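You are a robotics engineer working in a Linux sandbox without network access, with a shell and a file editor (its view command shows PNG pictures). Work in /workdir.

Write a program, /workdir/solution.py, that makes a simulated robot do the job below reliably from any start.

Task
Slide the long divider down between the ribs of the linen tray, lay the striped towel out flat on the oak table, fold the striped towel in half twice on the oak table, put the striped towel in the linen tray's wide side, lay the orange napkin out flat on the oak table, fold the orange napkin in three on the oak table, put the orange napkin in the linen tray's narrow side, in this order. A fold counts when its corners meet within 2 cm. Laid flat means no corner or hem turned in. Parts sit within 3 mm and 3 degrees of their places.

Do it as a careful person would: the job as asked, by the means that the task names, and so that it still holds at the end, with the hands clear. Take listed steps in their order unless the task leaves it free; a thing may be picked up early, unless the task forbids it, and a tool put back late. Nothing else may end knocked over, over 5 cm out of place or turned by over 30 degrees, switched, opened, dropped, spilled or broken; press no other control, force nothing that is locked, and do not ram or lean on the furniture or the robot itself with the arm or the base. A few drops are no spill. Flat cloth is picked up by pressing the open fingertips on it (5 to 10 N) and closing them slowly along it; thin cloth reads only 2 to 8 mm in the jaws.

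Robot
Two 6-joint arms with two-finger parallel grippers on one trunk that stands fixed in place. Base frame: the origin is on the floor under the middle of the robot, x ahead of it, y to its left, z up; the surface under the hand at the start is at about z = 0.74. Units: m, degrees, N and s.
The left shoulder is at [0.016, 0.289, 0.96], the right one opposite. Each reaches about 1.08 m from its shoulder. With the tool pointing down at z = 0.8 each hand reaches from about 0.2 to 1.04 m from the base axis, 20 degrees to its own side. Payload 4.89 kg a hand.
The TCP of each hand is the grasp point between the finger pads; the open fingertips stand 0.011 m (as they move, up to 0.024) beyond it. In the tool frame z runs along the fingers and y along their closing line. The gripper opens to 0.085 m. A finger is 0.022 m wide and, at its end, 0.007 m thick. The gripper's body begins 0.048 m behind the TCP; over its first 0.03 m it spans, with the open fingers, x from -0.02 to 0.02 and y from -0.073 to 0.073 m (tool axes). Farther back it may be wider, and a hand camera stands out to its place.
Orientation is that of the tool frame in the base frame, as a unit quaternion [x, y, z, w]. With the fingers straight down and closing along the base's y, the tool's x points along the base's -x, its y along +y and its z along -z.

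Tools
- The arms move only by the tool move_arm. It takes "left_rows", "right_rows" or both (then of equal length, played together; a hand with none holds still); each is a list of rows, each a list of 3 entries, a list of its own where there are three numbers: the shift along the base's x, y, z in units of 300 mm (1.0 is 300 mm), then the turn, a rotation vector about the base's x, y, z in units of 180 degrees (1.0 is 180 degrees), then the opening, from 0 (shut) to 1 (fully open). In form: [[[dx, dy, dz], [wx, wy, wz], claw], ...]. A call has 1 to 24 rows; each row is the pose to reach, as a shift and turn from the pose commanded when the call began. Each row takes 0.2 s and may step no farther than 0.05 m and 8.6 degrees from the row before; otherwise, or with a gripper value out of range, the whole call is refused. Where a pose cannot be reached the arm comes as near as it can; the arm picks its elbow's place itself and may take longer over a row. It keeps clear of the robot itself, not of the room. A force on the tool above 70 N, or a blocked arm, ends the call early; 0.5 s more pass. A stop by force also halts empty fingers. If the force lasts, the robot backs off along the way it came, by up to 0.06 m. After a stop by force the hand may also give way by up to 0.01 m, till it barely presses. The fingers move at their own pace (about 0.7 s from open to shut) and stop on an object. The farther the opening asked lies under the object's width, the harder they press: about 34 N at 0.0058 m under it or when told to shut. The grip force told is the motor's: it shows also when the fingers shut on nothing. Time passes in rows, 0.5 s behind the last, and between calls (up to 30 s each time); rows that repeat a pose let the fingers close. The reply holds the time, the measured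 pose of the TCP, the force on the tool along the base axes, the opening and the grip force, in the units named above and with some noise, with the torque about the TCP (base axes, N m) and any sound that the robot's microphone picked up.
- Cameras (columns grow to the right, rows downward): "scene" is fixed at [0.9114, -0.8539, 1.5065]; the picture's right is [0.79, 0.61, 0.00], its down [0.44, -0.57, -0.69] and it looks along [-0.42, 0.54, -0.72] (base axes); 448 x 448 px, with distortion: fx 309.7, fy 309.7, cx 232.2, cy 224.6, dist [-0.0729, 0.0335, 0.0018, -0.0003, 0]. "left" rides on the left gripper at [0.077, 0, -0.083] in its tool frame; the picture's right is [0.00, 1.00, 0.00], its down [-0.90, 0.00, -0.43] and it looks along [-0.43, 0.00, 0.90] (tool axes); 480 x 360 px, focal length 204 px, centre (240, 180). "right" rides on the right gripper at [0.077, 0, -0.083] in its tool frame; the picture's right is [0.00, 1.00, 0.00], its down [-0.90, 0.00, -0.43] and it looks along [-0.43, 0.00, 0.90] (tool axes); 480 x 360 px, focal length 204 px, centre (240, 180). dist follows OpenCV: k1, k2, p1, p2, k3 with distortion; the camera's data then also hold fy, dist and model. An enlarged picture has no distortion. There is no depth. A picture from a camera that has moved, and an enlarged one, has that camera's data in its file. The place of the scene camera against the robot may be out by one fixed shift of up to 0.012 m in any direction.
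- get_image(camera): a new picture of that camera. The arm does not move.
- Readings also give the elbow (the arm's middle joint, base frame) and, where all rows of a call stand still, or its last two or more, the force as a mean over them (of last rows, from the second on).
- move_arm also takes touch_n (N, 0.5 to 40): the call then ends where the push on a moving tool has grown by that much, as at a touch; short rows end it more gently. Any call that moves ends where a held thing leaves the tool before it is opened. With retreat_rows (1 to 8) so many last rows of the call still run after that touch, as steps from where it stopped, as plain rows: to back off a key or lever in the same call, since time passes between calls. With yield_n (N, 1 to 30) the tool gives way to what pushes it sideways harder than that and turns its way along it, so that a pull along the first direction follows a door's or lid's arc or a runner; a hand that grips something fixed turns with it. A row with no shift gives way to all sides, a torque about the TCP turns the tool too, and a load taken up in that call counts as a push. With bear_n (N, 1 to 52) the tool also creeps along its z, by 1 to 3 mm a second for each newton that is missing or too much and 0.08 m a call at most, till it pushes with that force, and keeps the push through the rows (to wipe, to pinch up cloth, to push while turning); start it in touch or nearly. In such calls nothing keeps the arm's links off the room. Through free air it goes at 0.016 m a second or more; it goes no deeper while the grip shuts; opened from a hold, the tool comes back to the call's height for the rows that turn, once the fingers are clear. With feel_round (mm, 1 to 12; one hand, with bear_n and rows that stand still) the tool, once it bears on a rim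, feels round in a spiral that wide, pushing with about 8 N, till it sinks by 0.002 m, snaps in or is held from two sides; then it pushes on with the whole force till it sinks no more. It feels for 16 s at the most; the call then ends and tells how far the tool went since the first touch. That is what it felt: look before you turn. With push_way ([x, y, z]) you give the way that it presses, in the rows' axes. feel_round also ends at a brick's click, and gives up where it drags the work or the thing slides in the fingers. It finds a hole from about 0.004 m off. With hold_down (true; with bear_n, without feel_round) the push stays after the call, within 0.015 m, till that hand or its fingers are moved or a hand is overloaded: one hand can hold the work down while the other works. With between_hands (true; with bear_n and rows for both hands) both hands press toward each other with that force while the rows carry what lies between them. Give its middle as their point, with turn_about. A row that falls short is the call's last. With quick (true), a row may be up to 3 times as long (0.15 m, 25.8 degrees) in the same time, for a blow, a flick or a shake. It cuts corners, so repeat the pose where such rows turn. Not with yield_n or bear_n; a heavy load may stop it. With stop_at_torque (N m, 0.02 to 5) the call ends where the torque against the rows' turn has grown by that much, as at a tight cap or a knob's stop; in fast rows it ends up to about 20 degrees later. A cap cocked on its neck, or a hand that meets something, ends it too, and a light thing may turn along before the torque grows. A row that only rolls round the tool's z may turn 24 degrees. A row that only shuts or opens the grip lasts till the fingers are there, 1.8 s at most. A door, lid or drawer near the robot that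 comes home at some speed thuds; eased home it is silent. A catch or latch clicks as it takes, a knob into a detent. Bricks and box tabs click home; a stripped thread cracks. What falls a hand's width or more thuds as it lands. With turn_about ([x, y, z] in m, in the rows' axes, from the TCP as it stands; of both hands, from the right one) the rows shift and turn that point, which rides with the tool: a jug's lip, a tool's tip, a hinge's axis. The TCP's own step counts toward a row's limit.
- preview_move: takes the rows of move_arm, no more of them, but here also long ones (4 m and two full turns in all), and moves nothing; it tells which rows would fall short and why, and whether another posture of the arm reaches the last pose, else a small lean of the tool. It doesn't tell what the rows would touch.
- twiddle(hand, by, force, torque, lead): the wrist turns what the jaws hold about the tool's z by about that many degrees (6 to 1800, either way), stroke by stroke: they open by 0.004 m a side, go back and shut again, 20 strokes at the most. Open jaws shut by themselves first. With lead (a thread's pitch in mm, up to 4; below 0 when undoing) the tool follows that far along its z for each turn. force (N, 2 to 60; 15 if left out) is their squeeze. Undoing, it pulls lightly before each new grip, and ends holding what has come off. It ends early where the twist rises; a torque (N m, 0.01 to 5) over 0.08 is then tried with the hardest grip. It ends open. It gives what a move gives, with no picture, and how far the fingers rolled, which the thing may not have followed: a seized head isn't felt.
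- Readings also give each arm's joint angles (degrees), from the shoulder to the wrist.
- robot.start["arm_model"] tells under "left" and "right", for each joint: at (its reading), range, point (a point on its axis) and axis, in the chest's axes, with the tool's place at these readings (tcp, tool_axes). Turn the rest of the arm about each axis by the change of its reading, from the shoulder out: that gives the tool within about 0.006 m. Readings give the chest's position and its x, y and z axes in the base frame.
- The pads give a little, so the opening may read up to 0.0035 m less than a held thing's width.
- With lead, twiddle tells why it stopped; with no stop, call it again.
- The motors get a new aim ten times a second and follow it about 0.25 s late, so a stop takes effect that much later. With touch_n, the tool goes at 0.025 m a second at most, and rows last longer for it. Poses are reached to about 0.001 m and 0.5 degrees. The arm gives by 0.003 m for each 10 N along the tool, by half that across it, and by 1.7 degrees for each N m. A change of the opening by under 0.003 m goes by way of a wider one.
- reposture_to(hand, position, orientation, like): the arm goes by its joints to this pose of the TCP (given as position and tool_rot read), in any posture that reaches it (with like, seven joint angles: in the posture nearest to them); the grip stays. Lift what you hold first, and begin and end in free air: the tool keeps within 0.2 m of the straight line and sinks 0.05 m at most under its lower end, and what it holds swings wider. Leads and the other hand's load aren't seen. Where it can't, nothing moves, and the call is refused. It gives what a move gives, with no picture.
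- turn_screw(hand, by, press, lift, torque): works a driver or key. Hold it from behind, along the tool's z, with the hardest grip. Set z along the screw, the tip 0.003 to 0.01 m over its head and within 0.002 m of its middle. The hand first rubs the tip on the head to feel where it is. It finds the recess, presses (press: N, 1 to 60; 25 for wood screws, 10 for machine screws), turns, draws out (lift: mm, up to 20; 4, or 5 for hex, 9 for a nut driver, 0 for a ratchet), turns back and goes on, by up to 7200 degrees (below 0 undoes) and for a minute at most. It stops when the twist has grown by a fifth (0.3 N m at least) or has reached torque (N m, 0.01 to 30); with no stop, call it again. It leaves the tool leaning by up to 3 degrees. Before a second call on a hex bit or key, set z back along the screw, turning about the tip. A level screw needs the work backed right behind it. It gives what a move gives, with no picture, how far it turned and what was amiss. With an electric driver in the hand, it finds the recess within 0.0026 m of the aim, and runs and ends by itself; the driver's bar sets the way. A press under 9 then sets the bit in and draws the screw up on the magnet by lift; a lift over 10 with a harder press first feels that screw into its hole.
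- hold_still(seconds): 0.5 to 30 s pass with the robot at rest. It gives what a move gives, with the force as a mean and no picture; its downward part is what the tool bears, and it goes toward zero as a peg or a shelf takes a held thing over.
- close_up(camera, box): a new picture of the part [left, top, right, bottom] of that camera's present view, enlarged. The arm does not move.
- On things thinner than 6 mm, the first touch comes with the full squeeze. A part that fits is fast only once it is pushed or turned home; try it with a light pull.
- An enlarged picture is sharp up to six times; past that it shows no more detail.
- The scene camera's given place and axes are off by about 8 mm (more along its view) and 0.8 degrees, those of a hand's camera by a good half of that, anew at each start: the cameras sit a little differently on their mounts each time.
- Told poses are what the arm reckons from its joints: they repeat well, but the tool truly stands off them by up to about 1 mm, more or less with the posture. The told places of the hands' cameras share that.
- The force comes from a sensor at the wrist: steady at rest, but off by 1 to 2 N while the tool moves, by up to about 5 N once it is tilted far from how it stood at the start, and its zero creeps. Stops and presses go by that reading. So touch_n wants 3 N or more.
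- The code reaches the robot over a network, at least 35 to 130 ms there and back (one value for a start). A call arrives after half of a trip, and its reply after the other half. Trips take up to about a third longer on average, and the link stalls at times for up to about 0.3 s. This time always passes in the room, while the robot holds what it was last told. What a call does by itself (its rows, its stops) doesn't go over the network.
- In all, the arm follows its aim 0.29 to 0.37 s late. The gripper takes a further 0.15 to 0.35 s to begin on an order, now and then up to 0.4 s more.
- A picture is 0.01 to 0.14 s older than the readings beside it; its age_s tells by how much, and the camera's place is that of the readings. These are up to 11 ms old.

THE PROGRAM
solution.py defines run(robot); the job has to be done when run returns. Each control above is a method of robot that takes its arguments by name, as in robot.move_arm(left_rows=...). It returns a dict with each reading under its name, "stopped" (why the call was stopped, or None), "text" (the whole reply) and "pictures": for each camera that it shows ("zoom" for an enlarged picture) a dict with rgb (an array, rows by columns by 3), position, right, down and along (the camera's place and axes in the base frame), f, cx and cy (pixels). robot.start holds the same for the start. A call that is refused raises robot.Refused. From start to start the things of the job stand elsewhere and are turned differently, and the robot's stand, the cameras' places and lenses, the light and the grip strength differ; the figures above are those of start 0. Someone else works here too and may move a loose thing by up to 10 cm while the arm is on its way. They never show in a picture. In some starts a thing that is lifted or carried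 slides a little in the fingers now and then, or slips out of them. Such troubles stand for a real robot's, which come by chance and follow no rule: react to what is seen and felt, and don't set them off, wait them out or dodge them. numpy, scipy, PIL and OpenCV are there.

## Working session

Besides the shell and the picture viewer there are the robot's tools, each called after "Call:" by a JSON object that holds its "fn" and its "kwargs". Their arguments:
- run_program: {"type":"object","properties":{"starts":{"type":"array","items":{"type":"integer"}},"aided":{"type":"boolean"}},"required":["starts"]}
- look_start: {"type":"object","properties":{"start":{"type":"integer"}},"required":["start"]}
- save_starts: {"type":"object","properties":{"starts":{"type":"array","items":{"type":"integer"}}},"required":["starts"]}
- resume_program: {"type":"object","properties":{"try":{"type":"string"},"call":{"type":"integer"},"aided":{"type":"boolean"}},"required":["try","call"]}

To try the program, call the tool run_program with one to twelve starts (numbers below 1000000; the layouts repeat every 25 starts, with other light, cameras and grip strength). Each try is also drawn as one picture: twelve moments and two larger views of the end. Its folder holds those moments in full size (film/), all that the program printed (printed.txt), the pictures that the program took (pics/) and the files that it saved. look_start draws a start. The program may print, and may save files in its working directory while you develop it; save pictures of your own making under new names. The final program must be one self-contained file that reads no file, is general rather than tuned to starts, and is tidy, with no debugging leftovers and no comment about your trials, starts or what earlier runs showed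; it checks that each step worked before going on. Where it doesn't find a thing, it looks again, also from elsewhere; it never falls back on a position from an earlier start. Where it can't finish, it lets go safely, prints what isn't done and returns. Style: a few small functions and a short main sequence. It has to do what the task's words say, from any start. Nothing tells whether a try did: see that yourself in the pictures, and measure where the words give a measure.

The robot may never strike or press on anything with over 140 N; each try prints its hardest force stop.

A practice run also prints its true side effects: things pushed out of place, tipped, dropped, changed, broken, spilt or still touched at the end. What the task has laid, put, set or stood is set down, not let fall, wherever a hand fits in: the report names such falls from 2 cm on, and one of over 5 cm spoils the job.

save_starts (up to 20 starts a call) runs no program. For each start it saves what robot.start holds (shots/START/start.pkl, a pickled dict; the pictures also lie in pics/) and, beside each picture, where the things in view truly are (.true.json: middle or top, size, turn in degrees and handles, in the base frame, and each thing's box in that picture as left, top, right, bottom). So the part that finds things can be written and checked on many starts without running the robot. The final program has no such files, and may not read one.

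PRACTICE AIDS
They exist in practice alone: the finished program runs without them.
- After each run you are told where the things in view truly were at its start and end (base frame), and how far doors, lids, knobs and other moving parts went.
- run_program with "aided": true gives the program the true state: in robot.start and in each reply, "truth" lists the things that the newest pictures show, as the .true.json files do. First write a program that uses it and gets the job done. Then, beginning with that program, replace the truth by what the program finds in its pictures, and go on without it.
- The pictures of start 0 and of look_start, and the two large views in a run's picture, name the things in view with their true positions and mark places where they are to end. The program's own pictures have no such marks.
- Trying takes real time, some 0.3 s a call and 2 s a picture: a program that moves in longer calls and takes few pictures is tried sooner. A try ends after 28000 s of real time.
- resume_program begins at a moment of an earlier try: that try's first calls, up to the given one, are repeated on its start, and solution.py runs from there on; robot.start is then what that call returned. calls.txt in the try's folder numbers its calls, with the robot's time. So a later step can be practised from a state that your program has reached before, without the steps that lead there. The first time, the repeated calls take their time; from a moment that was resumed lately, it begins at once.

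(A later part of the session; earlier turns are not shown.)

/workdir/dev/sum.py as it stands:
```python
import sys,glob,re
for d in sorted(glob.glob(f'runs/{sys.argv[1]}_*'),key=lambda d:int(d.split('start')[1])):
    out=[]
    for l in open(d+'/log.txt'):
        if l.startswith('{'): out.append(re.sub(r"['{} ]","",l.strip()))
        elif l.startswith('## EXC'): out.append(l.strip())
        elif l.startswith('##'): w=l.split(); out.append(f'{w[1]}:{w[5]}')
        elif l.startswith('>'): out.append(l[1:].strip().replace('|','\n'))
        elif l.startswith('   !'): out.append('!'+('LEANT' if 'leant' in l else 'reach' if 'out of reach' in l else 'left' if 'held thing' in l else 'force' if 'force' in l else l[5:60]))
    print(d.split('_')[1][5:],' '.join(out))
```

Call:
{"fn": "run_program", "kwargs": {"starts": [0,1,2,3,4,16,13,23,5,6,9,11], "aided": true}}

```text
start 0: the program ran to its end; ended at 92 s after 56 calls; force stops 1, the hardest at 70 N; side effects: none; picture: runs/038_start0/film.png
truly, at the start (base frame, m): linen tray middle [0.591, 0.185, 0.762], turned -92.0 degrees; long divider middle [0.626, 0.418, 0.777], turned 0.0 degrees; striped towel middle [0.74, -0.418, 0.745], its own corners [[0.664, -0.275, 0.741], [0.654, -0.558, 0.741], [0.855, -0.56, 0.741], [0.835, -0.274, 0.741]], 48% lying open; oak table top [0.58, 0.02, 0.74], turned -90.0 degrees; linen tray's wide side top [0.593, 0.256, 0.745], turned -92.0 degrees; orange napkin middle [0.71, -0.145, 0.748], its own corners [[0.571, -0.144, 0.742], [0.812, -0.228, 0.741], [0.861, -0.111, 0.741], [0.604, -0.048, 0.741]], 45% lying open; linen tray's narrow side top [0.589, 0.084, 0.745], turned -92.0 degrees; divider stand middle [0.626, 0.418, 0.755], turned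 0.0 degrees
truly, at the end (base frame, m): linen tray middle [0.591, 0.185, 0.762], turned -92.0 degrees; long divider middle [0.626, 0.418, 0.777], turned 0.0 degrees; striped towel middle [0.618, -0.413, 0.742], its own corners [[0.499, -0.257, 0.741], [0.5, -0.553, 0.741], [0.724, -0.563, 0.741], [0.727, -0.274, 0.741]], 60% lying open; oak table top [0.58, 0.02, 0.74], turned -90.0 degrees; linen tray's wide side top [0.593, 0.256, 0.745], turned -92.0 degrees; orange napkin middle [0.71, -0.145, 0.748], its own corners [[0.571, -0.144, 0.742], [0.812, -0.228, 0.741], [0.861, -0.111, 0.741], [0.604, -0.048, 0.741]], 45% lying open; linen tray's narrow side top [0.589, 0.084, 0.745], turned -92.0 degrees; folded yellow t-shirt middle [0.665, -0.755, 0.771], turned -89.0 degrees

start 1: the program ran to its end; ended at 83 s after 52 calls; force stops 0; side effects: none; picture: runs/038_start1/film.png
truly, at the start (base frame, m): linen tray middle [0.653, 0.242, 0.762], turned -90.0 degrees; long divider middle [0.711, 0.519, 0.777], turned 11.0 degrees; striped towel middle [0.779, -0.384, 0.745], its own corners [[0.71, -0.237, 0.741], [0.686, -0.52, 0.741], [0.887, -0.532, 0.741], [0.881, -0.245, 0.741]], 48% lying open; oak table top [0.63, 0.07, 0.74], turned -90.0 degrees; linen tray's wide side top [0.653, 0.313, 0.745], turned -90.0 degrees; orange napkin middle [0.841, -0.095, 0.744], its own corners [[0.729, -0.174, 0.741], [0.974, -0.082, 0.741], [0.927, 0.037, 0.741], [0.696, -0.088, 0.741]], 53% lying open; linen tray's narrow side top [0.653, 0.141, 0.745], turned -90.0 degrees; divider stand middle [0.711, 0.519, 0.755], turned 11.0 degrees
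truly, at the end (base frame, m): linen tray middle [0.653, 0.242, 0.762], turned -90.0 degrees; long divider middle [0.711, 0.519, 0.777], turned 11.0 degrees; striped towel middle [0.511, -0.342, 0.741], its own corners [[0.353, -0.184, 0.741], [0.354, -0.48, 0.741], [0.727, -0.49, 0.741], [0.728, -0.199, 0.741]], 93% lying open; oak table top [0.63, 0.07, 0.74], turned -90.0 degrees; linen tray's wide side top [0.653, 0.313, 0.745], turned -90.0 degrees; orange napkin middle [0.841, -0.095, 0.744], its own corners [[0.729, -0.174, 0.741], [0.974, -0.082, 0.741], [0.927, 0.037, 0.741], [0.696, -0.088, 0.741]], 53% lying open; linen tray's narrow side top [0.653, 0.141, 0.745], turned -90.0 degrees

start 2: the program ran to its end; ended at 422 s after 232 calls; force stops 8, the hardest at 95 N; side effects: ln towel on the floor; picture: runs/038_start2/film.png
truly, at the start (base frame, m): linen tray middle [0.662, 0.382, 0.762], turned -88.0 degrees; long divider middle [0.684, 0.641, 0.777], turned 2.0 degrees; striped towel middle [0.83, -0.22, 0.745], its own corners [[0.747, -0.079, 0.741], [0.749, -0.364, 0.741], [0.952, -0.356, 0.741], [0.918, -0.072, 0.741]], 48% lying open; oak table top [0.63, 0.22, 0.74], turned -90.0 degrees; linen tray's wide side top [0.66, 0.453, 0.745], turned -88.0 degrees; orange napkin middle [0.849, 0.046, 0.744], its own corners [[0.712, 0.045, 0.741], [0.965, -0.018, 0.741], [0.994, 0.108, 0.741], [0.734, 0.134, 0.741]], 52% lying open; linen tray's narrow side top [0.665, 0.281, 0.745], turned -88.0 degrees; divider stand middle [0.684, 0.641, 0.755], turned 2.0 degrees
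truly, at the end (base frame, m): linen tray middle [0.661, 0.382, 0.762], turned -88.0 degrees; long divider middle [0.684, 0.641, 0.777], turned 2.0 degrees; oak table top [0.63, 0.22, 0.74], turned -90.0 degrees; linen tray's wide side top [0.659, 0.453, 0.745], turned -88.0 degrees; orange napkin middle [0.432, -0.008, 0.745], its own corners [[0.392, 0.143, 0.741], [0.399, -0.131, 0.741], [0.471, -0.154, 0.744], [0.48, 0.113, 0.741]], 39% lying open; linen tray's narrow side top [0.664, 0.281, 0.745], turned -88.0 degrees; teal t-shirt middle [0.439, -0.559, 0.773], its own corners (two of the hem, then the upper outer ends) [[0.484, -0.553, 0.743], [0.443, -0.547, 0.741], [0.392, -0.487, 0.741], [0.458, -0.661, 0.741]], the middle of its top edge [0.385, -0.573, 0.747], 21% lying open; divider stand middle [0.684, 0.641, 0.755], turned 2.0 degrees

start 3: the program ran to its end; ended at 434 s after 229 calls; force stops 8, the hardest at 108 N; side effects: ln towel on the floor; picture: runs/038_start3/film.png
truly, at the start (base frame, m): linen tray middle [0.657, 0.279, 0.762], turned -91.0 degrees; long divider middle [0.694, 0.562, 0.777], turned 5.0 degrees; striped towel middle [0.84, -0.324, 0.745], its own corners [[0.772, -0.177, 0.741], [0.748, -0.461, 0.741], [0.951, -0.47, 0.741], [0.941, -0.185, 0.741]], 49% lying open; oak table top [0.63, 0.12, 0.74], turned -90.0 degrees; linen tray's wide side top [0.658, 0.35, 0.745], turned -91.0 degrees; orange napkin middle [0.801, -0.022, 0.744], its own corners [[0.676, -0.074, 0.741], [0.933, -0.03, 0.741], [0.906, 0.095, 0.741], [0.658, 0.006, 0.741]], 52% lying open; linen tray's narrow side top [0.655, 0.178, 0.745], turned -91.0 degrees; divider stand middle [0.694, 0.562, 0.755], turned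 5.0 degrees
truly, at the end (base frame, m): linen tray middle [0.635, 0.298, 0.762], turned -74.0 degrees; long divider middle [0.694, 0.562, 0.777], turned 5.0 degrees; oak table top [0.63, 0.12, 0.74], turned -90.0 degrees; linen tray's wide side top [0.616, 0.367, 0.745], turned -74.0 degrees; orange napkin middle [0.42, -0.131, 0.743], its own corners [[0.404, 0.019, 0.741], [0.395, -0.254, 0.741], [0.478, -0.277, 0.741], [0.479, -0.002, 0.741]], 47% lying open; linen tray's narrow side top [0.663, 0.201, 0.745], turned -74.0 degrees; divider stand middle [0.694, 0.562, 0.755], turned 5.0 degrees

start 4: the program ran to its end; ended at 378 s after 201 calls; force stops 8, the hardest at 81 N; side effects: ln towel on the floor; picture: runs/038_start4/film.png
truly, at the start (base frame, m): linen tray middle [0.746, 0.24, 0.762], turned -91.0 degrees; long divider middle [0.795, 0.512, 0.777], turned 10.0 degrees; striped towel middle [0.93, -0.379, 0.745], its own corners [[0.862, -0.232, 0.741], [0.837, -0.514, 0.741], [1.039, -0.526, 0.741], [1.032, -0.241, 0.741]], 48% lying open; oak table top [0.73, 0.07, 0.74], turned -90.0 degrees; linen tray's wide side top [0.747, 0.311, 0.745], turned -91.0 degrees; orange napkin middle [0.899, -0.093, 0.744], its own corners [[0.763, -0.097, 0.741], [1.018, -0.153, 0.741], [1.043, -0.027, 0.741], [0.78, -0.009, 0.741]], 52% lying open; linen tray's narrow side top [0.745, 0.139, 0.745], turned -91.0 degrees
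truly, at the end (base frame, m): linen tray middle [0.746, 0.24, 0.762], turned -91.0 degrees; long divider middle [0.795, 0.512, 0.777], turned 10.0 degrees; oak table top [0.73, 0.07, 0.74], turned -90.0 degrees; linen tray's wide side top [0.747, 0.311, 0.745], turned -91.0 degrees; orange napkin middle [0.427, -0.204, 0.745], its own corners [[0.422, -0.052, 0.741], [0.381, -0.323, 0.741], [0.463, -0.344, 0.763], [0.467, -0.103, 0.753]], 35% lying open; linen tray's narrow side top [0.745, 0.139, 0.745], turned -91.0 degrees; divider stand middle [0.795, 0.512, 0.755], turned 10.0 degrees

start 16: the program ran to its end; ended at 92 s after 57 calls; force stops 0; side effects: none; picture: runs/038_start16/film.png
truly, at the start (base frame, m): linen tray middle [0.608, 0.237, 0.762], turned -93.0 degrees; long divider middle [0.651, 0.505, 0.777], turned 7.0 degrees; striped towel middle [0.69, -0.384, 0.745], its own corners [[0.62, -0.238, 0.741], [0.598, -0.521, 0.741], [0.799, -0.53, 0.741], [0.79, -0.244, 0.741]], 48% lying open; oak table top [0.58, 0.07, 0.74], turned -90.0 degrees; linen tray's wide side top [0.611, 0.308, 0.745], turned -93.0 degrees; orange napkin middle [0.72, -0.139, 0.744], its own corners [[0.59, -0.184, 0.741], [0.851, -0.162, 0.741], [0.839, -0.035, 0.741], [0.583, -0.091, 0.741]], 52% lying open; linen tray's narrow side top [0.604, 0.136, 0.745], turned -93.0 degrees; folded yellow t-shirt middle [0.665, -0.704, 0.771], turned -89.0 degrees; folded yellow t-shirt middle [0.675, -0.7, 0.75], turned -91.0 degrees
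truly, at the end (base frame, m): linen tray middle [0.608, 0.237, 0.762], turned -93.0 degrees; long divider middle [0.651, 0.505, 0.777], turned 7.0 degrees; striped towel middle [0.62, -0.356, 0.742], its own corners [[0.498, -0.202, 0.741], [0.505, -0.497, 0.741], [0.727, -0.506, 0.741], [0.727, -0.217, 0.745]], 58% lying open; oak table top [0.58, 0.07, 0.74], turned -90.0 degrees; linen tray's wide side top [0.611, 0.308, 0.745], turned -93.0 degrees; orange napkin middle [0.727, -0.14, 0.746], its own corners [[0.705, -0.22, 0.752], [0.852, -0.16, 0.741], [0.84, -0.033, 0.741], [0.585, -0.104, 0.741]], 51% lying open; linen tray's narrow side top [0.604, 0.136, 0.745], turned -93.0 degrees

start 13: the program ran to its end; ended at 88 s after 50 calls; force stops 0; side effects: none; picture: runs/038_start13/film.png
truly, at the start (base frame, m): linen tray middle [0.689, 0.194, 0.762], turned -90.0 degrees; long divider middle [0.675, 0.433, 0.777], turned 3.0 degrees; striped towel middle [0.827, -0.424, 0.745], its own corners [[0.757, -0.278, 0.741], [0.736, -0.561, 0.741], [0.937, -0.571, 0.741], [0.927, -0.284, 0.741]], 49% lying open; oak table top [0.63, 0.02, 0.74], turned -90.0 degrees; linen tray's wide side top [0.689, 0.265, 0.745], turned -90.0 degrees; orange napkin middle [0.853, -0.177, 0.744], its own corners [[0.72, -0.208, 0.741], [0.981, -0.213, 0.741], [0.981, -0.084, 0.741], [0.721, -0.118, 0.741]], 52% lying open; linen tray's narrow side top [0.688, 0.093, 0.745], turned -90.0 degrees; divider stand middle [0.675, 0.433, 0.755], turned 3.0 degrees
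truly, at the end (base frame, m): linen tray middle [0.689, 0.194, 0.762], turned -90.0 degrees; long divider middle [0.675, 0.433, 0.777], turned 3.0 degrees; striped towel middle [0.51, -0.396, 0.741], its own corners [[0.352, -0.238, 0.741], [0.355, -0.533, 0.741], [0.727, -0.543, 0.741], [0.727, -0.255, 0.741]], 92% lying open; oak table top [0.63, 0.02, 0.74], turned -90.0 degrees; linen tray's wide side top [0.689, 0.265, 0.745], turned -90.0 degrees; orange napkin middle [0.853, -0.177, 0.744], its own corners [[0.72, -0.208, 0.741], [0.981, -0.213, 0.741], [0.981, -0.084, 0.741], [0.721, -0.118, 0.741]], 52% lying open; linen tray's narrow side top [0.688, 0.093, 0.745], turned -90.0 degrees

start 23: the program ran to its end; ended at 87 s after 54 calls; force stops 1, the hardest at 70 N; side effects: none; picture: runs/038_start23/film.png
truly, at the start (base frame, m): linen tray middle [0.633, 0.339, 0.762], turned -91.0 degrees; long divider middle [0.652, 0.614, 0.777], turned 1.0 degrees; striped towel middle [0.736, -0.271, 0.745], its own corners [[0.659, -0.129, 0.741], [0.651, -0.412, 0.741], [0.853, -0.412, 0.741], [0.83, -0.127, 0.741]], 48% lying open; oak table top [0.58, 0.17, 0.74], turned -90.0 degrees; linen tray's wide side top [0.633, 0.41, 0.745], turned -91.0 degrees; orange napkin middle [0.793, -0.007, 0.744], its own corners [[0.672, -0.077, 0.742], [0.926, -0.009, 0.741], [0.893, 0.116, 0.741], [0.649, 0.017, 0.741]], 53% lying open; linen tray's narrow side top [0.631, 0.238, 0.745], turned -91.0 degrees; divider stand middle [0.652, 0.614, 0.755], turned 1.0 degrees
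truly, at the end (base frame, m): linen tray middle [0.633, 0.339, 0.762], turned -91.0 degrees; long divider middle [0.652, 0.614, 0.777], turned 1.0 degrees; striped towel middle [0.6, -0.244, 0.742], its own corners [[0.471, -0.089, 0.741], [0.47, -0.384, 0.741], [0.729, -0.393, 0.741], [0.727, -0.105, 0.742]], 66% lying open; oak table top [0.58, 0.17, 0.74], turned -90.0 degrees; linen tray's wide side top [0.633, 0.41, 0.745], turned -91.0 degrees; orange napkin middle [0.795, -0.006, 0.745], its own corners [[0.695, -0.094, 0.744], [0.926, -0.009, 0.741], [0.893, 0.116, 0.741], [0.65, 0.015, 0.741]], 51% lying open; linen tray's narrow side top [0.631, 0.238, 0.745], turned -91.0 degrees

start 5: the program ran to its end; ended at 87 s after 54 calls; force stops 4, the hardest at 70 N; side effects: none; picture: runs/038_start5/film.png
truly, at the start (base frame, m): linen tray middle [0.619, 0.294, 0.762], turned -88.0 degrees; long divider middle [0.621, 0.555, 0.777], turned 7.0 degrees; striped towel middle [0.739, -0.323, 0.745], its own corners [[0.673, -0.175, 0.741], [0.64, -0.459, 0.741], [0.848, -0.472, 0.741], [0.842, -0.186, 0.741]], 49% lying open; oak table top [0.58, 0.12, 0.74], turned -90.0 degrees; linen tray's wide side top [0.617, 0.365, 0.745], turned -88.0 degrees; orange napkin middle [0.796, -0.032, 0.744], its own corners [[0.66, -0.022, 0.741], [0.907, -0.104, 0.741], [0.946, 0.018, 0.741], [0.688, 0.065, 0.741]], 52% lying open; linen tray's narrow side top [0.623, 0.193, 0.745], turned -88.0 degrees; divider stand middle [0.621, 0.555, 0.755], turned 7.0 degrees
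truly, at the end (base frame, m): linen tray middle [0.619, 0.294, 0.762], turned -88.0 degrees; long divider middle [0.621, 0.555, 0.777], turned 7.0 degrees; striped towel middle [0.358, -0.284, 0.743], its own corners [[0.327, -0.121, 0.741], [0.27, -0.408, 0.741], [0.451, -0.453, 0.741], [0.483, -0.161, 0.741]], 58% lying open; oak table top [0.58, 0.12, 0.74], turned -90.0 degrees; linen tray's wide side top [0.617, 0.365, 0.745], turned -88.0 degrees; orange napkin middle [0.796, -0.032, 0.744], its own corners [[0.66, -0.022, 0.741], [0.907, -0.104, 0.741], [0.946, 0.018, 0.741], [0.688, 0.065, 0.741]], 52% lying open; linen tray's narrow side top [0.623, 0.193, 0.745], turned -88.0 degrees

start 6: the program ran to its end; ended at 195 s after 98 calls; force stops 0; side effects: none; picture: runs/038_start6/film.png
truly, at the start (base frame, m): linen tray middle [0.73, 0.33, 0.762], turned -86.0 degrees; long divider middle [0.768, 0.616, 0.777], turned -11.0 degrees; striped towel middle [0.824, -0.284, 0.745], its own corners [[0.755, -0.138, 0.741], [0.735, -0.422, 0.741], [0.937, -0.428, 0.741], [0.922, -0.143, 0.741]], 49% lying open; oak table top [0.68, 0.17, 0.74], turned -90.0 degrees; linen tray's wide side top [0.725, 0.401, 0.745], turned -86.0 degrees; orange napkin middle [0.839, -0.003, 0.744], its own corners [[0.724, -0.08, 0.741], [0.972, 0.007, 0.741], [0.927, 0.129, 0.741], [0.694, 0.008, 0.741]], 52% lying open; linen tray's narrow side top [0.737, 0.229, 0.745], turned -86.0 degrees
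truly, at the end (base frame, m): linen tray middle [0.73, 0.33, 0.762], turned -86.0 degrees; long divider middle [0.768, 0.616, 0.777], turned -11.0 degrees; striped towel middle [0.481, -0.047, 0.748], its own corners [[0.391, 0.056, 0.741], [0.389, 0.048, 0.743], [0.401, 0.065, 0.744], [0.454, -0.129, 0.758]], 29% lying open; oak table top [0.68, 0.17, 0.74], turned -90.0 degrees; linen tray's wide side top [0.725, 0.401, 0.745], turned -86.0 degrees; orange napkin middle [0.839, -0.003, 0.744], its own corners [[0.723, -0.08, 0.741], [0.972, 0.007, 0.741], [0.927, 0.129, 0.741], [0.694, 0.008, 0.741]], 52% lying open; linen tray's narrow side top [0.737, 0.229, 0.745], turned -86.0 degrees; divider stand middle [0.768, 0.616, 0.755], turned -11.0 degrees

start 9: the program ran to its end; ended at 435 s after 226 calls; force stops 8, the hardest at 96 N; side effects: ln towel on the floor; picture: runs/038_start9/film.png
truly, at the start (base frame, m): linen tray middle [0.712, 0.38, 0.762], turned -92.0 degrees; long divider middle [0.732, 0.618, 0.777], turned 0.0 degrees; striped towel middle [0.886, -0.227, 0.745], its own corners [[0.815, -0.082, 0.741], [0.799, -0.368, 0.741], [1.001, -0.37, 0.741], [0.983, -0.084, 0.741]], 49% lying open; oak table top [0.68, 0.22, 0.74], turned -90.0 degrees; linen tray's wide side top [0.715, 0.451, 0.745], turned -92.0 degrees; orange napkin middle [0.83, 0.066, 0.747], its own corners [[0.714, -0.011, 0.742], [0.962, 0.057, 0.741], [0.935, 0.179, 0.741], [0.689, 0.085, 0.741]], 46% lying open; linen tray's narrow side top [0.708, 0.279, 0.745], turned -92.0 degrees
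truly, at the end (base frame, m): linen tray middle [0.712, 0.38, 0.762], turned -92.0 degrees; long divider middle [0.732, 0.618, 0.777], turned 0.0 degrees; striped towel middle [0.32, 0.075, 0.016], its own corners [[0.364, 0.22, 0.001], [0.289, 0.169, 0.001], [0.227, 0.153, 0.001], [0.198, 0.087, 0.06]], 27% lying open; oak table top [0.68, 0.22, 0.74], turned -90.0 degrees; linen tray's wide side top [0.715, 0.451, 0.745], turned -92.0 degrees; orange napkin middle [0.43, -0.054, 0.746], its own corners [[0.411, 0.097, 0.741], [0.383, -0.167, 0.741], [0.474, -0.2, 0.746], [0.488, 0.075, 0.741]], 41% lying open; linen tray's narrow side top [0.708, 0.279, 0.745], turned -92.0 degrees; teal t-shirt middle [0.489, -0.559, 0.773], its own corners (two of the hem, then the upper outer ends) [[0.534, -0.553, 0.743], [0.493, -0.547, 0.741], [0.442, -0.487, 0.741], [0.508, -0.661, 0.741]], the middle of its top edge [0.435, -0.573, 0.747], 21% lying open; divider stand middle [0.732, 0.618, 0.755], turned 0.0 degrees

start 11: the program ran to its end; ended at 97 s after 57 calls; force stops 0; side effects: none; picture: runs/038_start11/film.png
truly, at the start (base frame, m): linen tray middle [0.593, 0.337, 0.762], turned -91.0 degrees; long divider middle [0.626, 0.596, 0.777], turned 2.0 degrees; striped towel middle [0.777, -0.282, 0.745], its own corners [[0.708, -0.136, 0.741], [0.687, -0.421, 0.741], [0.89, -0.427, 0.741], [0.875, -0.141, 0.741]], 48% lying open; oak table top [0.58, 0.17, 0.74], turned -90.0 degrees; linen tray's wide side top [0.594, 0.408, 0.745], turned -91.0 degrees; orange napkin middle [0.724, -0.026, 0.744], its own corners [[0.587, -0.043, 0.741], [0.846, -0.077, 0.741], [0.861, 0.052, 0.741], [0.599, 0.048, 0.741]], 52% lying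 open; linen tray's narrow side top [0.59, 0.236, 0.745], turned -91.0 degrees
truly, at the end (base frame, m): linen tray middle [0.593, 0.337, 0.762], turned -91.0 degrees; long divider middle [0.626, 0.596, 0.777], turned 2.0 degrees; striped towel middle [0.618, -0.254, 0.742], its own corners [[0.465, -0.098, 0.741], [0.467, -0.393, 0.741], [0.727, -0.406, 0.741], [0.727, -0.118, 0.741]], 63% lying open; oak table top [0.58, 0.17, 0.74], turned -90.0 degrees; linen tray's wide side top [0.594, 0.408, 0.745], turned -91.0 degrees; orange napkin middle [0.724, -0.026, 0.744], its own corners [[0.587, -0.043, 0.741], [0.846, -0.077, 0.741], [0.861, 0.052, 0.741], [0.599, 0.048, 0.741]], 52% lying open; linen tray's narrow side top [0.59, 0.236, 0.745], turned -91.0 degrees
```

```bash
cd /workdir; python3 dev/sum.py 038
```

```text
0 k:0,off:0.06,to:0.052,car:0.062,roll:55 towed:0.71 !left comb:0.57 flat:0.63 !left !left comb:0.55 !force flat:0.6
1 k:1,off:0.066,to:0.052,car:0.062,roll:48 towed:0.7 !left comb:0.56 flat:0.59 !left !left comb:0.73 flat:0.93
2 k:2,off:0.06,to:0.058,car:0.062,roll:48 towed:0.7 !left !left comb:0.55 flat:0.67 !left comb:0.83 flat:1.0 spun:1.0 l2.7/19 r2.3/19 fold1:0.53 E1[-5,-9,3,-8] B r3.0/2 fold2:0.26 E2[-7,-15,-8,4,-4,-22] !force !force !force !force !left o[-713,-722,-711,-716] B l0.0/14 tray:0.26 E3[-16,3,2,9,-22,-2] 
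 !left ntowed:0.68 npulled:0.75 !left comb:0.65 flat:0.89 !left comb:0.97 flat:0.97 l5.7/1 r1.9/19 z:0.39 Ez[0,25,0,33][68,296,84,293] !force !force !force !force !left o[-677,-951,-974,-707] B l0.0/16 tray:0.39 E3[0,25,0,33][68,296,84,293]
3 k:3,off:0.066,to:0.058,car:0.062,roll:55 towed:0.71 !left comb:0.55 flat:0.69 comb:0.67 flat:1.0 spun:1.0 l2.5/32 r2.5/27 fold1:0.53 E1[0,-7,0,-5] B r2.5/33 fold2:0.27 E2[-8,-2,-8,1,3,-4] !force !force !left !force !force !left o[-713,-721,-709,-720] B l0.0/27 tray:0.27 E3[-4,7,-1,8,-3,-4] 
 !left ntowed:0.42 npulled:0.78 !left !left comb:0.71 flat:0.94 !left !left comb:0.99 flat:0.98 l2.0/26 r1.7/26 z:0.47 Ez[36,34,0,0][266,118,275,109] !force !force !force !force o[-701,-974,-997,-722] B l0.0/27 tray:0.47 E3[36,34,0,0][266,118,275,109]
4 k:4,off:0.06,to:0.052,car:0.07,roll:48 towed:0.7 !left comb:0.55 flat:0.69 !left comb:0.81 flat:1.0 spun:1.0 l2.4/34 r2.4/35 fold1:0.52 E1[-3,-6,4,-7] B r3.2/4 fold2:0.27 E2[-12,-10,-7,4,-2,-18] !force !force !left !left !force !force o[-711,-719,-708,-720] B l0.0/28 tray:0.27 E3[-13,9,2,8,-18,-3] 
 !left ntowed:0.47 npulled:0.79 comb:0.76 flat:0.99 l1.6/33 r2.0/34 z:0.35 Ez[27,18,0,37][274,85,277,80] !force !force !force !force o[-722,-993,-1014,-773] B l0.0/28 !reach !reach !reach !reach tray:0.35 E3[27,18,0,37][274,85,277,80]
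5 k:8,off:0.06,to:0.052,car:0.062,roll:48 towed:0.71 !left comb:0.53 !force flat:0.53 !left comb:0.6 !force !force !force flat:0.58
6 k:9,off:0.066,to:0.052,car:0.062,roll:55 towed:0.72 !left !left comb:0.54 flat:0.67 !left comb:0.67 flat:1.0 spun:1.0 l2.5/28 r2.5/28 fold1:0.53 E1[-4,-7,4,-8] B r2.0/4 fold2:0.29 E2[-195,-13,-7,4,6,-12]
9 k:10,off:0.06,to:0.058,car:0.062,roll:48 towed:0.72 !left comb:0.57 flat:0.69 !left comb:0.66 flat:1.0 spun:1.0 l2.4/45 r2.4/44 fold1:0.53 E1[-5,-8,4,-8] B r2.4/45 fold2:0.28 E2[-16,-12,-8,4,-6,-16] !force !force !force !force !reach o[-707,-716,-709,-719] B l0.0/34 tray:0.28 E3[-16,12,2,9,-17,2] 
 !left ntowed:0.4 npulled:0.69 comb:0.61 flat:0.92 !left comb:0.97 flat:0.99 l1.7/45 r1.7/45 z:0.41 Ez[43,25,0,0][113,264,84,275] !force !force !force !force !reach o[-723,-987,-1020,-745] B l0.0/32 tray:0.41 E3[43,25,0,0][113,264,84,275]
11 k:11,off:0.066,to:0.058,car:0.062,roll:48 towed:0.71 !left comb:0.54 flat:0.67 !left comb:0.53 flat:0.63
13 k:6,off:0.06,to:0.058,car:0.07,roll:55 towed:0.72 comb:0.58 flat:0.59 !left comb:0.73 flat:0.92
16 k:5,off:0.066,to:0.052,car:0.07,roll:48 towed:0.7 !left !left comb:0.58 flat:0.66 !left !left !left comb:0.54 flat:0.58
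23 k:7,off:0.066,to:0.058,car:0.07,roll:48 towed:0.72 !left !left comb:0.54 !force flat:0.54 !left !left comb:0.58 flat:0.66
```

```bash
cd /workdir && cat dev/m1.py && cat dev/c1.py
```

```text
import numpy as np
import cv2
from scipy.spatial.transform import Rotation as Rot

X, Y, UP = np.eye(3)
HANDS = ("left", "right")
SHOULDER = {"left": np.array([0.06, 0.42, 0.96]), "right": np.array([0.06, -0.42, 0.96])}
TABLE = 0.74
TIP = 0.024
OPEN = 0.085
WRIST = 0.266

def unit(v): return np.asarray(v, float) / np.linalg.norm(v)
def heading(v): return np.degrees(np.arctan2(v[1], v[0]))
def at(p, z=0.0): return np.array([p[0], p[1], TABLE + z])
def flat(v): return unit([v[0], v[1], 0])
def turn(axis, a): return Rot.from_rotvec(axis * np.radians(a))
def way(a): return turn(UP, a).apply(X)
def tool(yaw=0.0, pitch=0.0): return turn(UP, yaw) * turn(Y, 180 - pitch)

class Arms:
    def __init__(s, robot):
        s.robot, s.last, s.aim = robot, robot.start, {}
        for h in HANDS: s.settle(h, 0.0 if s.last[h + "_gripper_force"] > 5 else min(s.width(h), OPEN))
    def settle(s, h, gap):
        r = Rot.from_quat(s.last[h + "_tool_rot"])
        s.aim[h] = (np.array(s.last[h + "_position"]) + r.apply(UP * TIP), r, gap)
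    def width(s, h): return s.last[h + "_gripper_width"]
    def force(s, h): return np.array(s.last[h + "_contact_force"])
    def path(s, ways, step, rows):
        now, path = {h: s.aim[h] for h in ways[0]}, []
        for w in ways:
            goal = {h: [b if a is None else a for a, b in zip((*w[h], None, None), now[h])] for h in now}
            spin = {h: (goal[h][1] * now[h][1].inv()).as_rotvec() for h in now}
            n = max(max(np.linalg.norm(goal[h][0] - now[h][0]) / step, np.linalg.norm(spin[h]) / 0.14, rows) for h in now)
            for t in np.linspace(0, 1, int(np.ceil(n)) + 1)[1:]:
                path.append({h: (p + t * (goal[h][0] - p), Rot.from_rotvec(t * spin[h]) * r, g + t * (goal[h][2] - g)) for h, (p, r, g) in now.items()})
            now = path[-1]
        return path
    def row(s, h, pose):
        (p0, r0, _), (p, r, gap) = s.aim[h], pose
        shift = p - p0 - (r.apply(UP) - r0.apply(UP)) * TIP
        return [(shift / 0.3).tolist(), ((r * r0.inv()).as_rotvec() / np.pi).tolist(), float(np.clip(gap / OPEN, 0, 1))]
    def go(s, *ways, step=0.045, rows=1, hold=0, **kw):
        path = s.path(ways, step, rows); path += path[-1:] * hold
        while path:
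            part = path[:24]
            s.last = s.robot.move_arm(**{h + "_rows": [s.row(h, w[h]) for w in part] for h in part[0]}, **kw)
            stop = s.last["stopped"] or ("short" if "out of reach" in s.last["text"] else None)
            note(s)
            if not stop:
                s.aim.update(part[-1]); path = path[24:]
                continue
            for h in part[0]: s.settle(h, s.aim[h][2])
            if "left the tool" not in s.last["text"]: return stop
            k = min(range(len(part)), key=lambda k: sum(np.linalg.norm(part[k][h][0] - s.aim[h][0]) for h in part[0]) - 1e-4 * k)
            path = s.path(path[min(k + 1, len(path) - 1):], 0.045, 1)
    def shift(s, hands, d, gap=None, **kw):
        return s.go({h: (s.aim[h][0] + d, None, gap) for h in hands}, **kw)

def stretch(h, p, r):
    w = p - r.apply(UP * WRIST) - SHOULDER[h]
    return np.hypot(np.sqrt(max(w[:2] @ w[:2] - 0.134 ** 2, 0)) - 0.1, w[2])
def leaned(h, p, r):
    axis = np.cross(UP, flat(p - SHOULDER[h]))
    for a in sorted(range(-40, 41, 2), key=abs):
        q = turn(axis, a) * r
        if stretch(h, p, q) < 0.79 and np.linalg.norm((p - q.apply(UP * WRIST) - SHOULDER[h])[:2]) > 0.335: return q
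    return r
def loose(g): return {h: (p, leaned(h, p, r)) for h, (p, r) in g.items()}
def pair(p, q, lean=(4, 4)):
    if (p - q) @ way(62) < 0: p, q = q, p
    return loose({"left": (p, tool(heading(q - p), lean[0])), "right": (q, tool(heading(p - q), lean[1]))})
def touching(p, r, gap):
    x, y, z = np.abs(r.as_matrix()[2])
    return p + UP * (0.011 * x + (gap / 2 + 0.007) * y - 0.0125 * (gap / OPEN) ** 3.5 * z)
def above(g, z, gap):
    return {h: (touching(p, r, gap) + UP * z, r, gap) for h, (p, r) in g.items()}
def press(b, g, gap, force=9.0, high=0.07):
    b.go(above(g, high, gap), above(g, 0.025, gap))
    zero = {h: b.force(h)[2] for h in g}
    b.go(*(above(g, z, gap) for z in (0.007, 0.004, 0.002, 0.001, 0.0, -0.001)))
    for k in range(5):
        lack = {h: force - b.force(h)[2] + zero[h] for h in g}
        if max(map(abs, lack.values())) < 0.2 * force: break
        b.go({h: (b.aim[h][0] - UP * 0.0003 * lack[h],) for h in g}, step=0.001)
    return k
def side(c, u):
    i = max(range(4), key=lambda i: flat((c[i] + c[i - 1]) - (c[i - 2] + c[i - 3])) @ u)
    return c[i], c[i - 1], c[i - 3], c[i - 2]
def inset(c, u, s, e, **kw):
    p, q, P, Q = side(c, u); v = flat(p - q)
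    return pair(at(p + flat(P - p) * s - v * e), at(q + flat(Q - q) * s + v * e), **kw)
def drag(b, g, *goals, gap=0.012, **kw):
    press(b, g, gap, 8); sink = {h: b.aim[h][0] - touching(*g[h], gap) for h in g}
    b.go(*({h: (touching(p, r, gap) + sink[h], r) for h, (p, r) in goal.items()} for goal in goals), step=0.035, **kw)
    b.shift(g, UP * 0.09)
def one(h, p, yaw): return loose({h: (at(p), tool(yaw))})
def frame(g):
    mid = np.mean([p for p, r in g.values()], 0); line0 = heading(g["left"][0] - g["right"][0]); span = np.linalg.norm(g["left"][0] - g["right"][0])
    def pose(c, z, line=line0, roll=0, lean=(6, 6)):
        v = way(line); R = turn(v, roll)
        return loose({"left": (at(c + v * span / 2, z), R * tool(line - 180, lean[0])), "right": (at(c - v * span / 2, z), R * tool(line, lean[1]))})
    return mid, line0, pose
def release(b, g, gap=0.03, shift=0):
    b.shift(g, 0, gap)
    b.go({h: (b.aim[h][0] + UP * 0.03 + shift,) for h in g}, {h: (b.aim[h][0] + UP * 0.11 + shift,) for h in g}, step=0.03)
def errs(b, N, tag, u, pairs):
    c = own(N); v = np.cross(UP, u) if u[2] == 0 else flat(b.aim["left"][0] - b.aim["right"][0])
    log(">", tag + mm(np.array([((c[i] - c[j]) @ u, (c[i] - c[j]) @ v) for i, j in pairs]).ravel()))
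ONE, ALL = ((3, 0), (2, 1)), ((3, 0), (1, 0), (2, 0))
def tray_view(b, N, goal):
    r = tool(0, -5)
    b.go({"left": (at(goal, 0.34) + r.apply([-0.077, 0, 0.107]), r, OPEN), "right": (at([0.45, -0.25], 0.24), tool(30))}); snap(b, "left", "tray"); report(b, N, "tray")
def pinch(b, g, gap, force=8, pace=0.006):
    press(b, g, gap, force)
    b.shift(g, 0, 0.0, rows=int(gap / pace), bear_n=force)
    log(">", grips(b, g))
    for h in g: b.settle(h, 0.0)
    b.shift(g, UP * 0.005, 0.0, hold=1)
def pull(b, N, u, x):
    g = inset(outline(N), u, 0.018, 0.03); span = np.linalg.norm(g["left"][0] - g["right"][0]); m = at([x, own(N)[:, 1].mean()]) - u * 0.018
    drag(b, g, pair(m + Y * span / 2, m - Y * span / 2))
def rolled(d, roll, s=1): return turn(np.cross(d, UP), roll) * tool(heading(d) + 90 * s)
def lay(b, g, free, end, line, roll=40):
    mid, line0, pose = frame(g); u = way(line - 90); p = end - u * (free + 0.05)
    b.go(pose(mid, 0.012), pose(mid, free * 0.6), pose(mid, free + 0.02), pose((mid + p) / 2, free + 0.04, (line + line0) / 2), pose(p, free + 0.035, line), step=0.03, hold=5)
    b.go(pose(p + u * 0.01, free + 0.02, line), pose(p + u * 0.09, free - 0.02, line, roll / 2), pose(end - u * 0.02, 0.035, line, roll), pose(end, 0.012, line, roll), step=0.02)
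    b.shift(g, turn(way(line), roll).apply(-u) * 0.012, 0.03, rows=3); b.shift(g, u * 0.035 + UP * 0.012, step=0.015); b.shift(g, UP * 0.09)
    return u
def drop(b, h, d):
    n = b.aim[h][1].apply(Y); n = n * np.sign(n[2])
    b.shift([h], n * 0.011, 0.026, rows=3, hold=2); b.shift([h], d * 0.04 + UP * 0.007, step=0.012); b.shift([h], UP * 0.09)
def bite(b, h, p, d, s, wide=0.08, to=0.046, roll=45, gap=0.06, depth=0.030, back=0.045):
    o = HANDS[h == "left"]; g = {o: (at(p + d * back), tool(heading(-d), 22))}
    r = rolled(d, roll, s); z = touching(at(p), r, gap)[2] - TABLE + 0.001
    b.go({h: (at(p - d * 0.06, z + 0.07), r, gap)})
    press(b, g, wide, 8); b.shift(g, 0, to, rows=int((wide - to) / 0.005), hold=2, bear_n=8); b.settle(o, to)
    b.go({h: (at(p - d * 0.015, z + 0.01),)}); snap(b, h, "tun"); b.go({h: (at(p + d * 0.003, z),)}, {h: (at(p + d * depth, z),)}, step=0.01)
    b.shift([h], 0, 0.0, rows=5, hold=4)
    b.go({o: (b.aim[o][0] + UP * 0.012, None, to + 0.015)}, {o: (b.aim[o][0] + UP * 0.06 + d * 0.04,)}, {o: (b.aim[o][0] + UP * 0.14 + d * 0.15,)}, step=0.03); log("> B", grips(b, [h])); snap(b, h, "free")
def tow(b, h, p, a, stops, gap=0.07, tail=0.12, off=0, pitch=0):
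    g, q = [{h: (p, tool(a + off, pitch))}], p - way(a) * tail
    for s in stops:
        for p in np.linspace(p, s, int(np.linalg.norm(s - p) / 0.033) + 2)[1:]:
            d = flat(p - q); q = p - d * tail; g.append({h: (p, tool(heading(d) + off, pitch))})
    drag(b, *g, gap=gap)
def jaw(p, z, d, roll, s, gap):
    r = rolled(d, roll, s); n = turn(np.cross(d, UP), roll).apply(d)
    return at(p, z) + n * gap / 2 + r.apply(UP) * 0.0125 * (gap / OPEN) ** 3.5, r, gap
def edge_bite(b, e, roll):
    def J(y, z, gap=0.07): return {"left": jaw(e - Y * y, z, -Y, roll, 1, gap)}
    b.go(J(-0.06, 0.08), J(-0.05, -0.028)); b.go(J(-0.005, -0.028), step=0.015); snap(b, "left", "e1")
    b.go(J(-0.004, -0.003), J(-0.001, 0.005), step=0.008)
    b.go(J(0.003, 0.022, 0), rows=9, hold=5); snap(b, "left", "e3"); log("> B", grips(b, ["left"]))
def sweep(b, h, p, d, s, steps, **kw):
    b.go(*({h: (at(p + d * x, z), rolled(d, roll, s))} for x, z, roll in steps), **kw)
```

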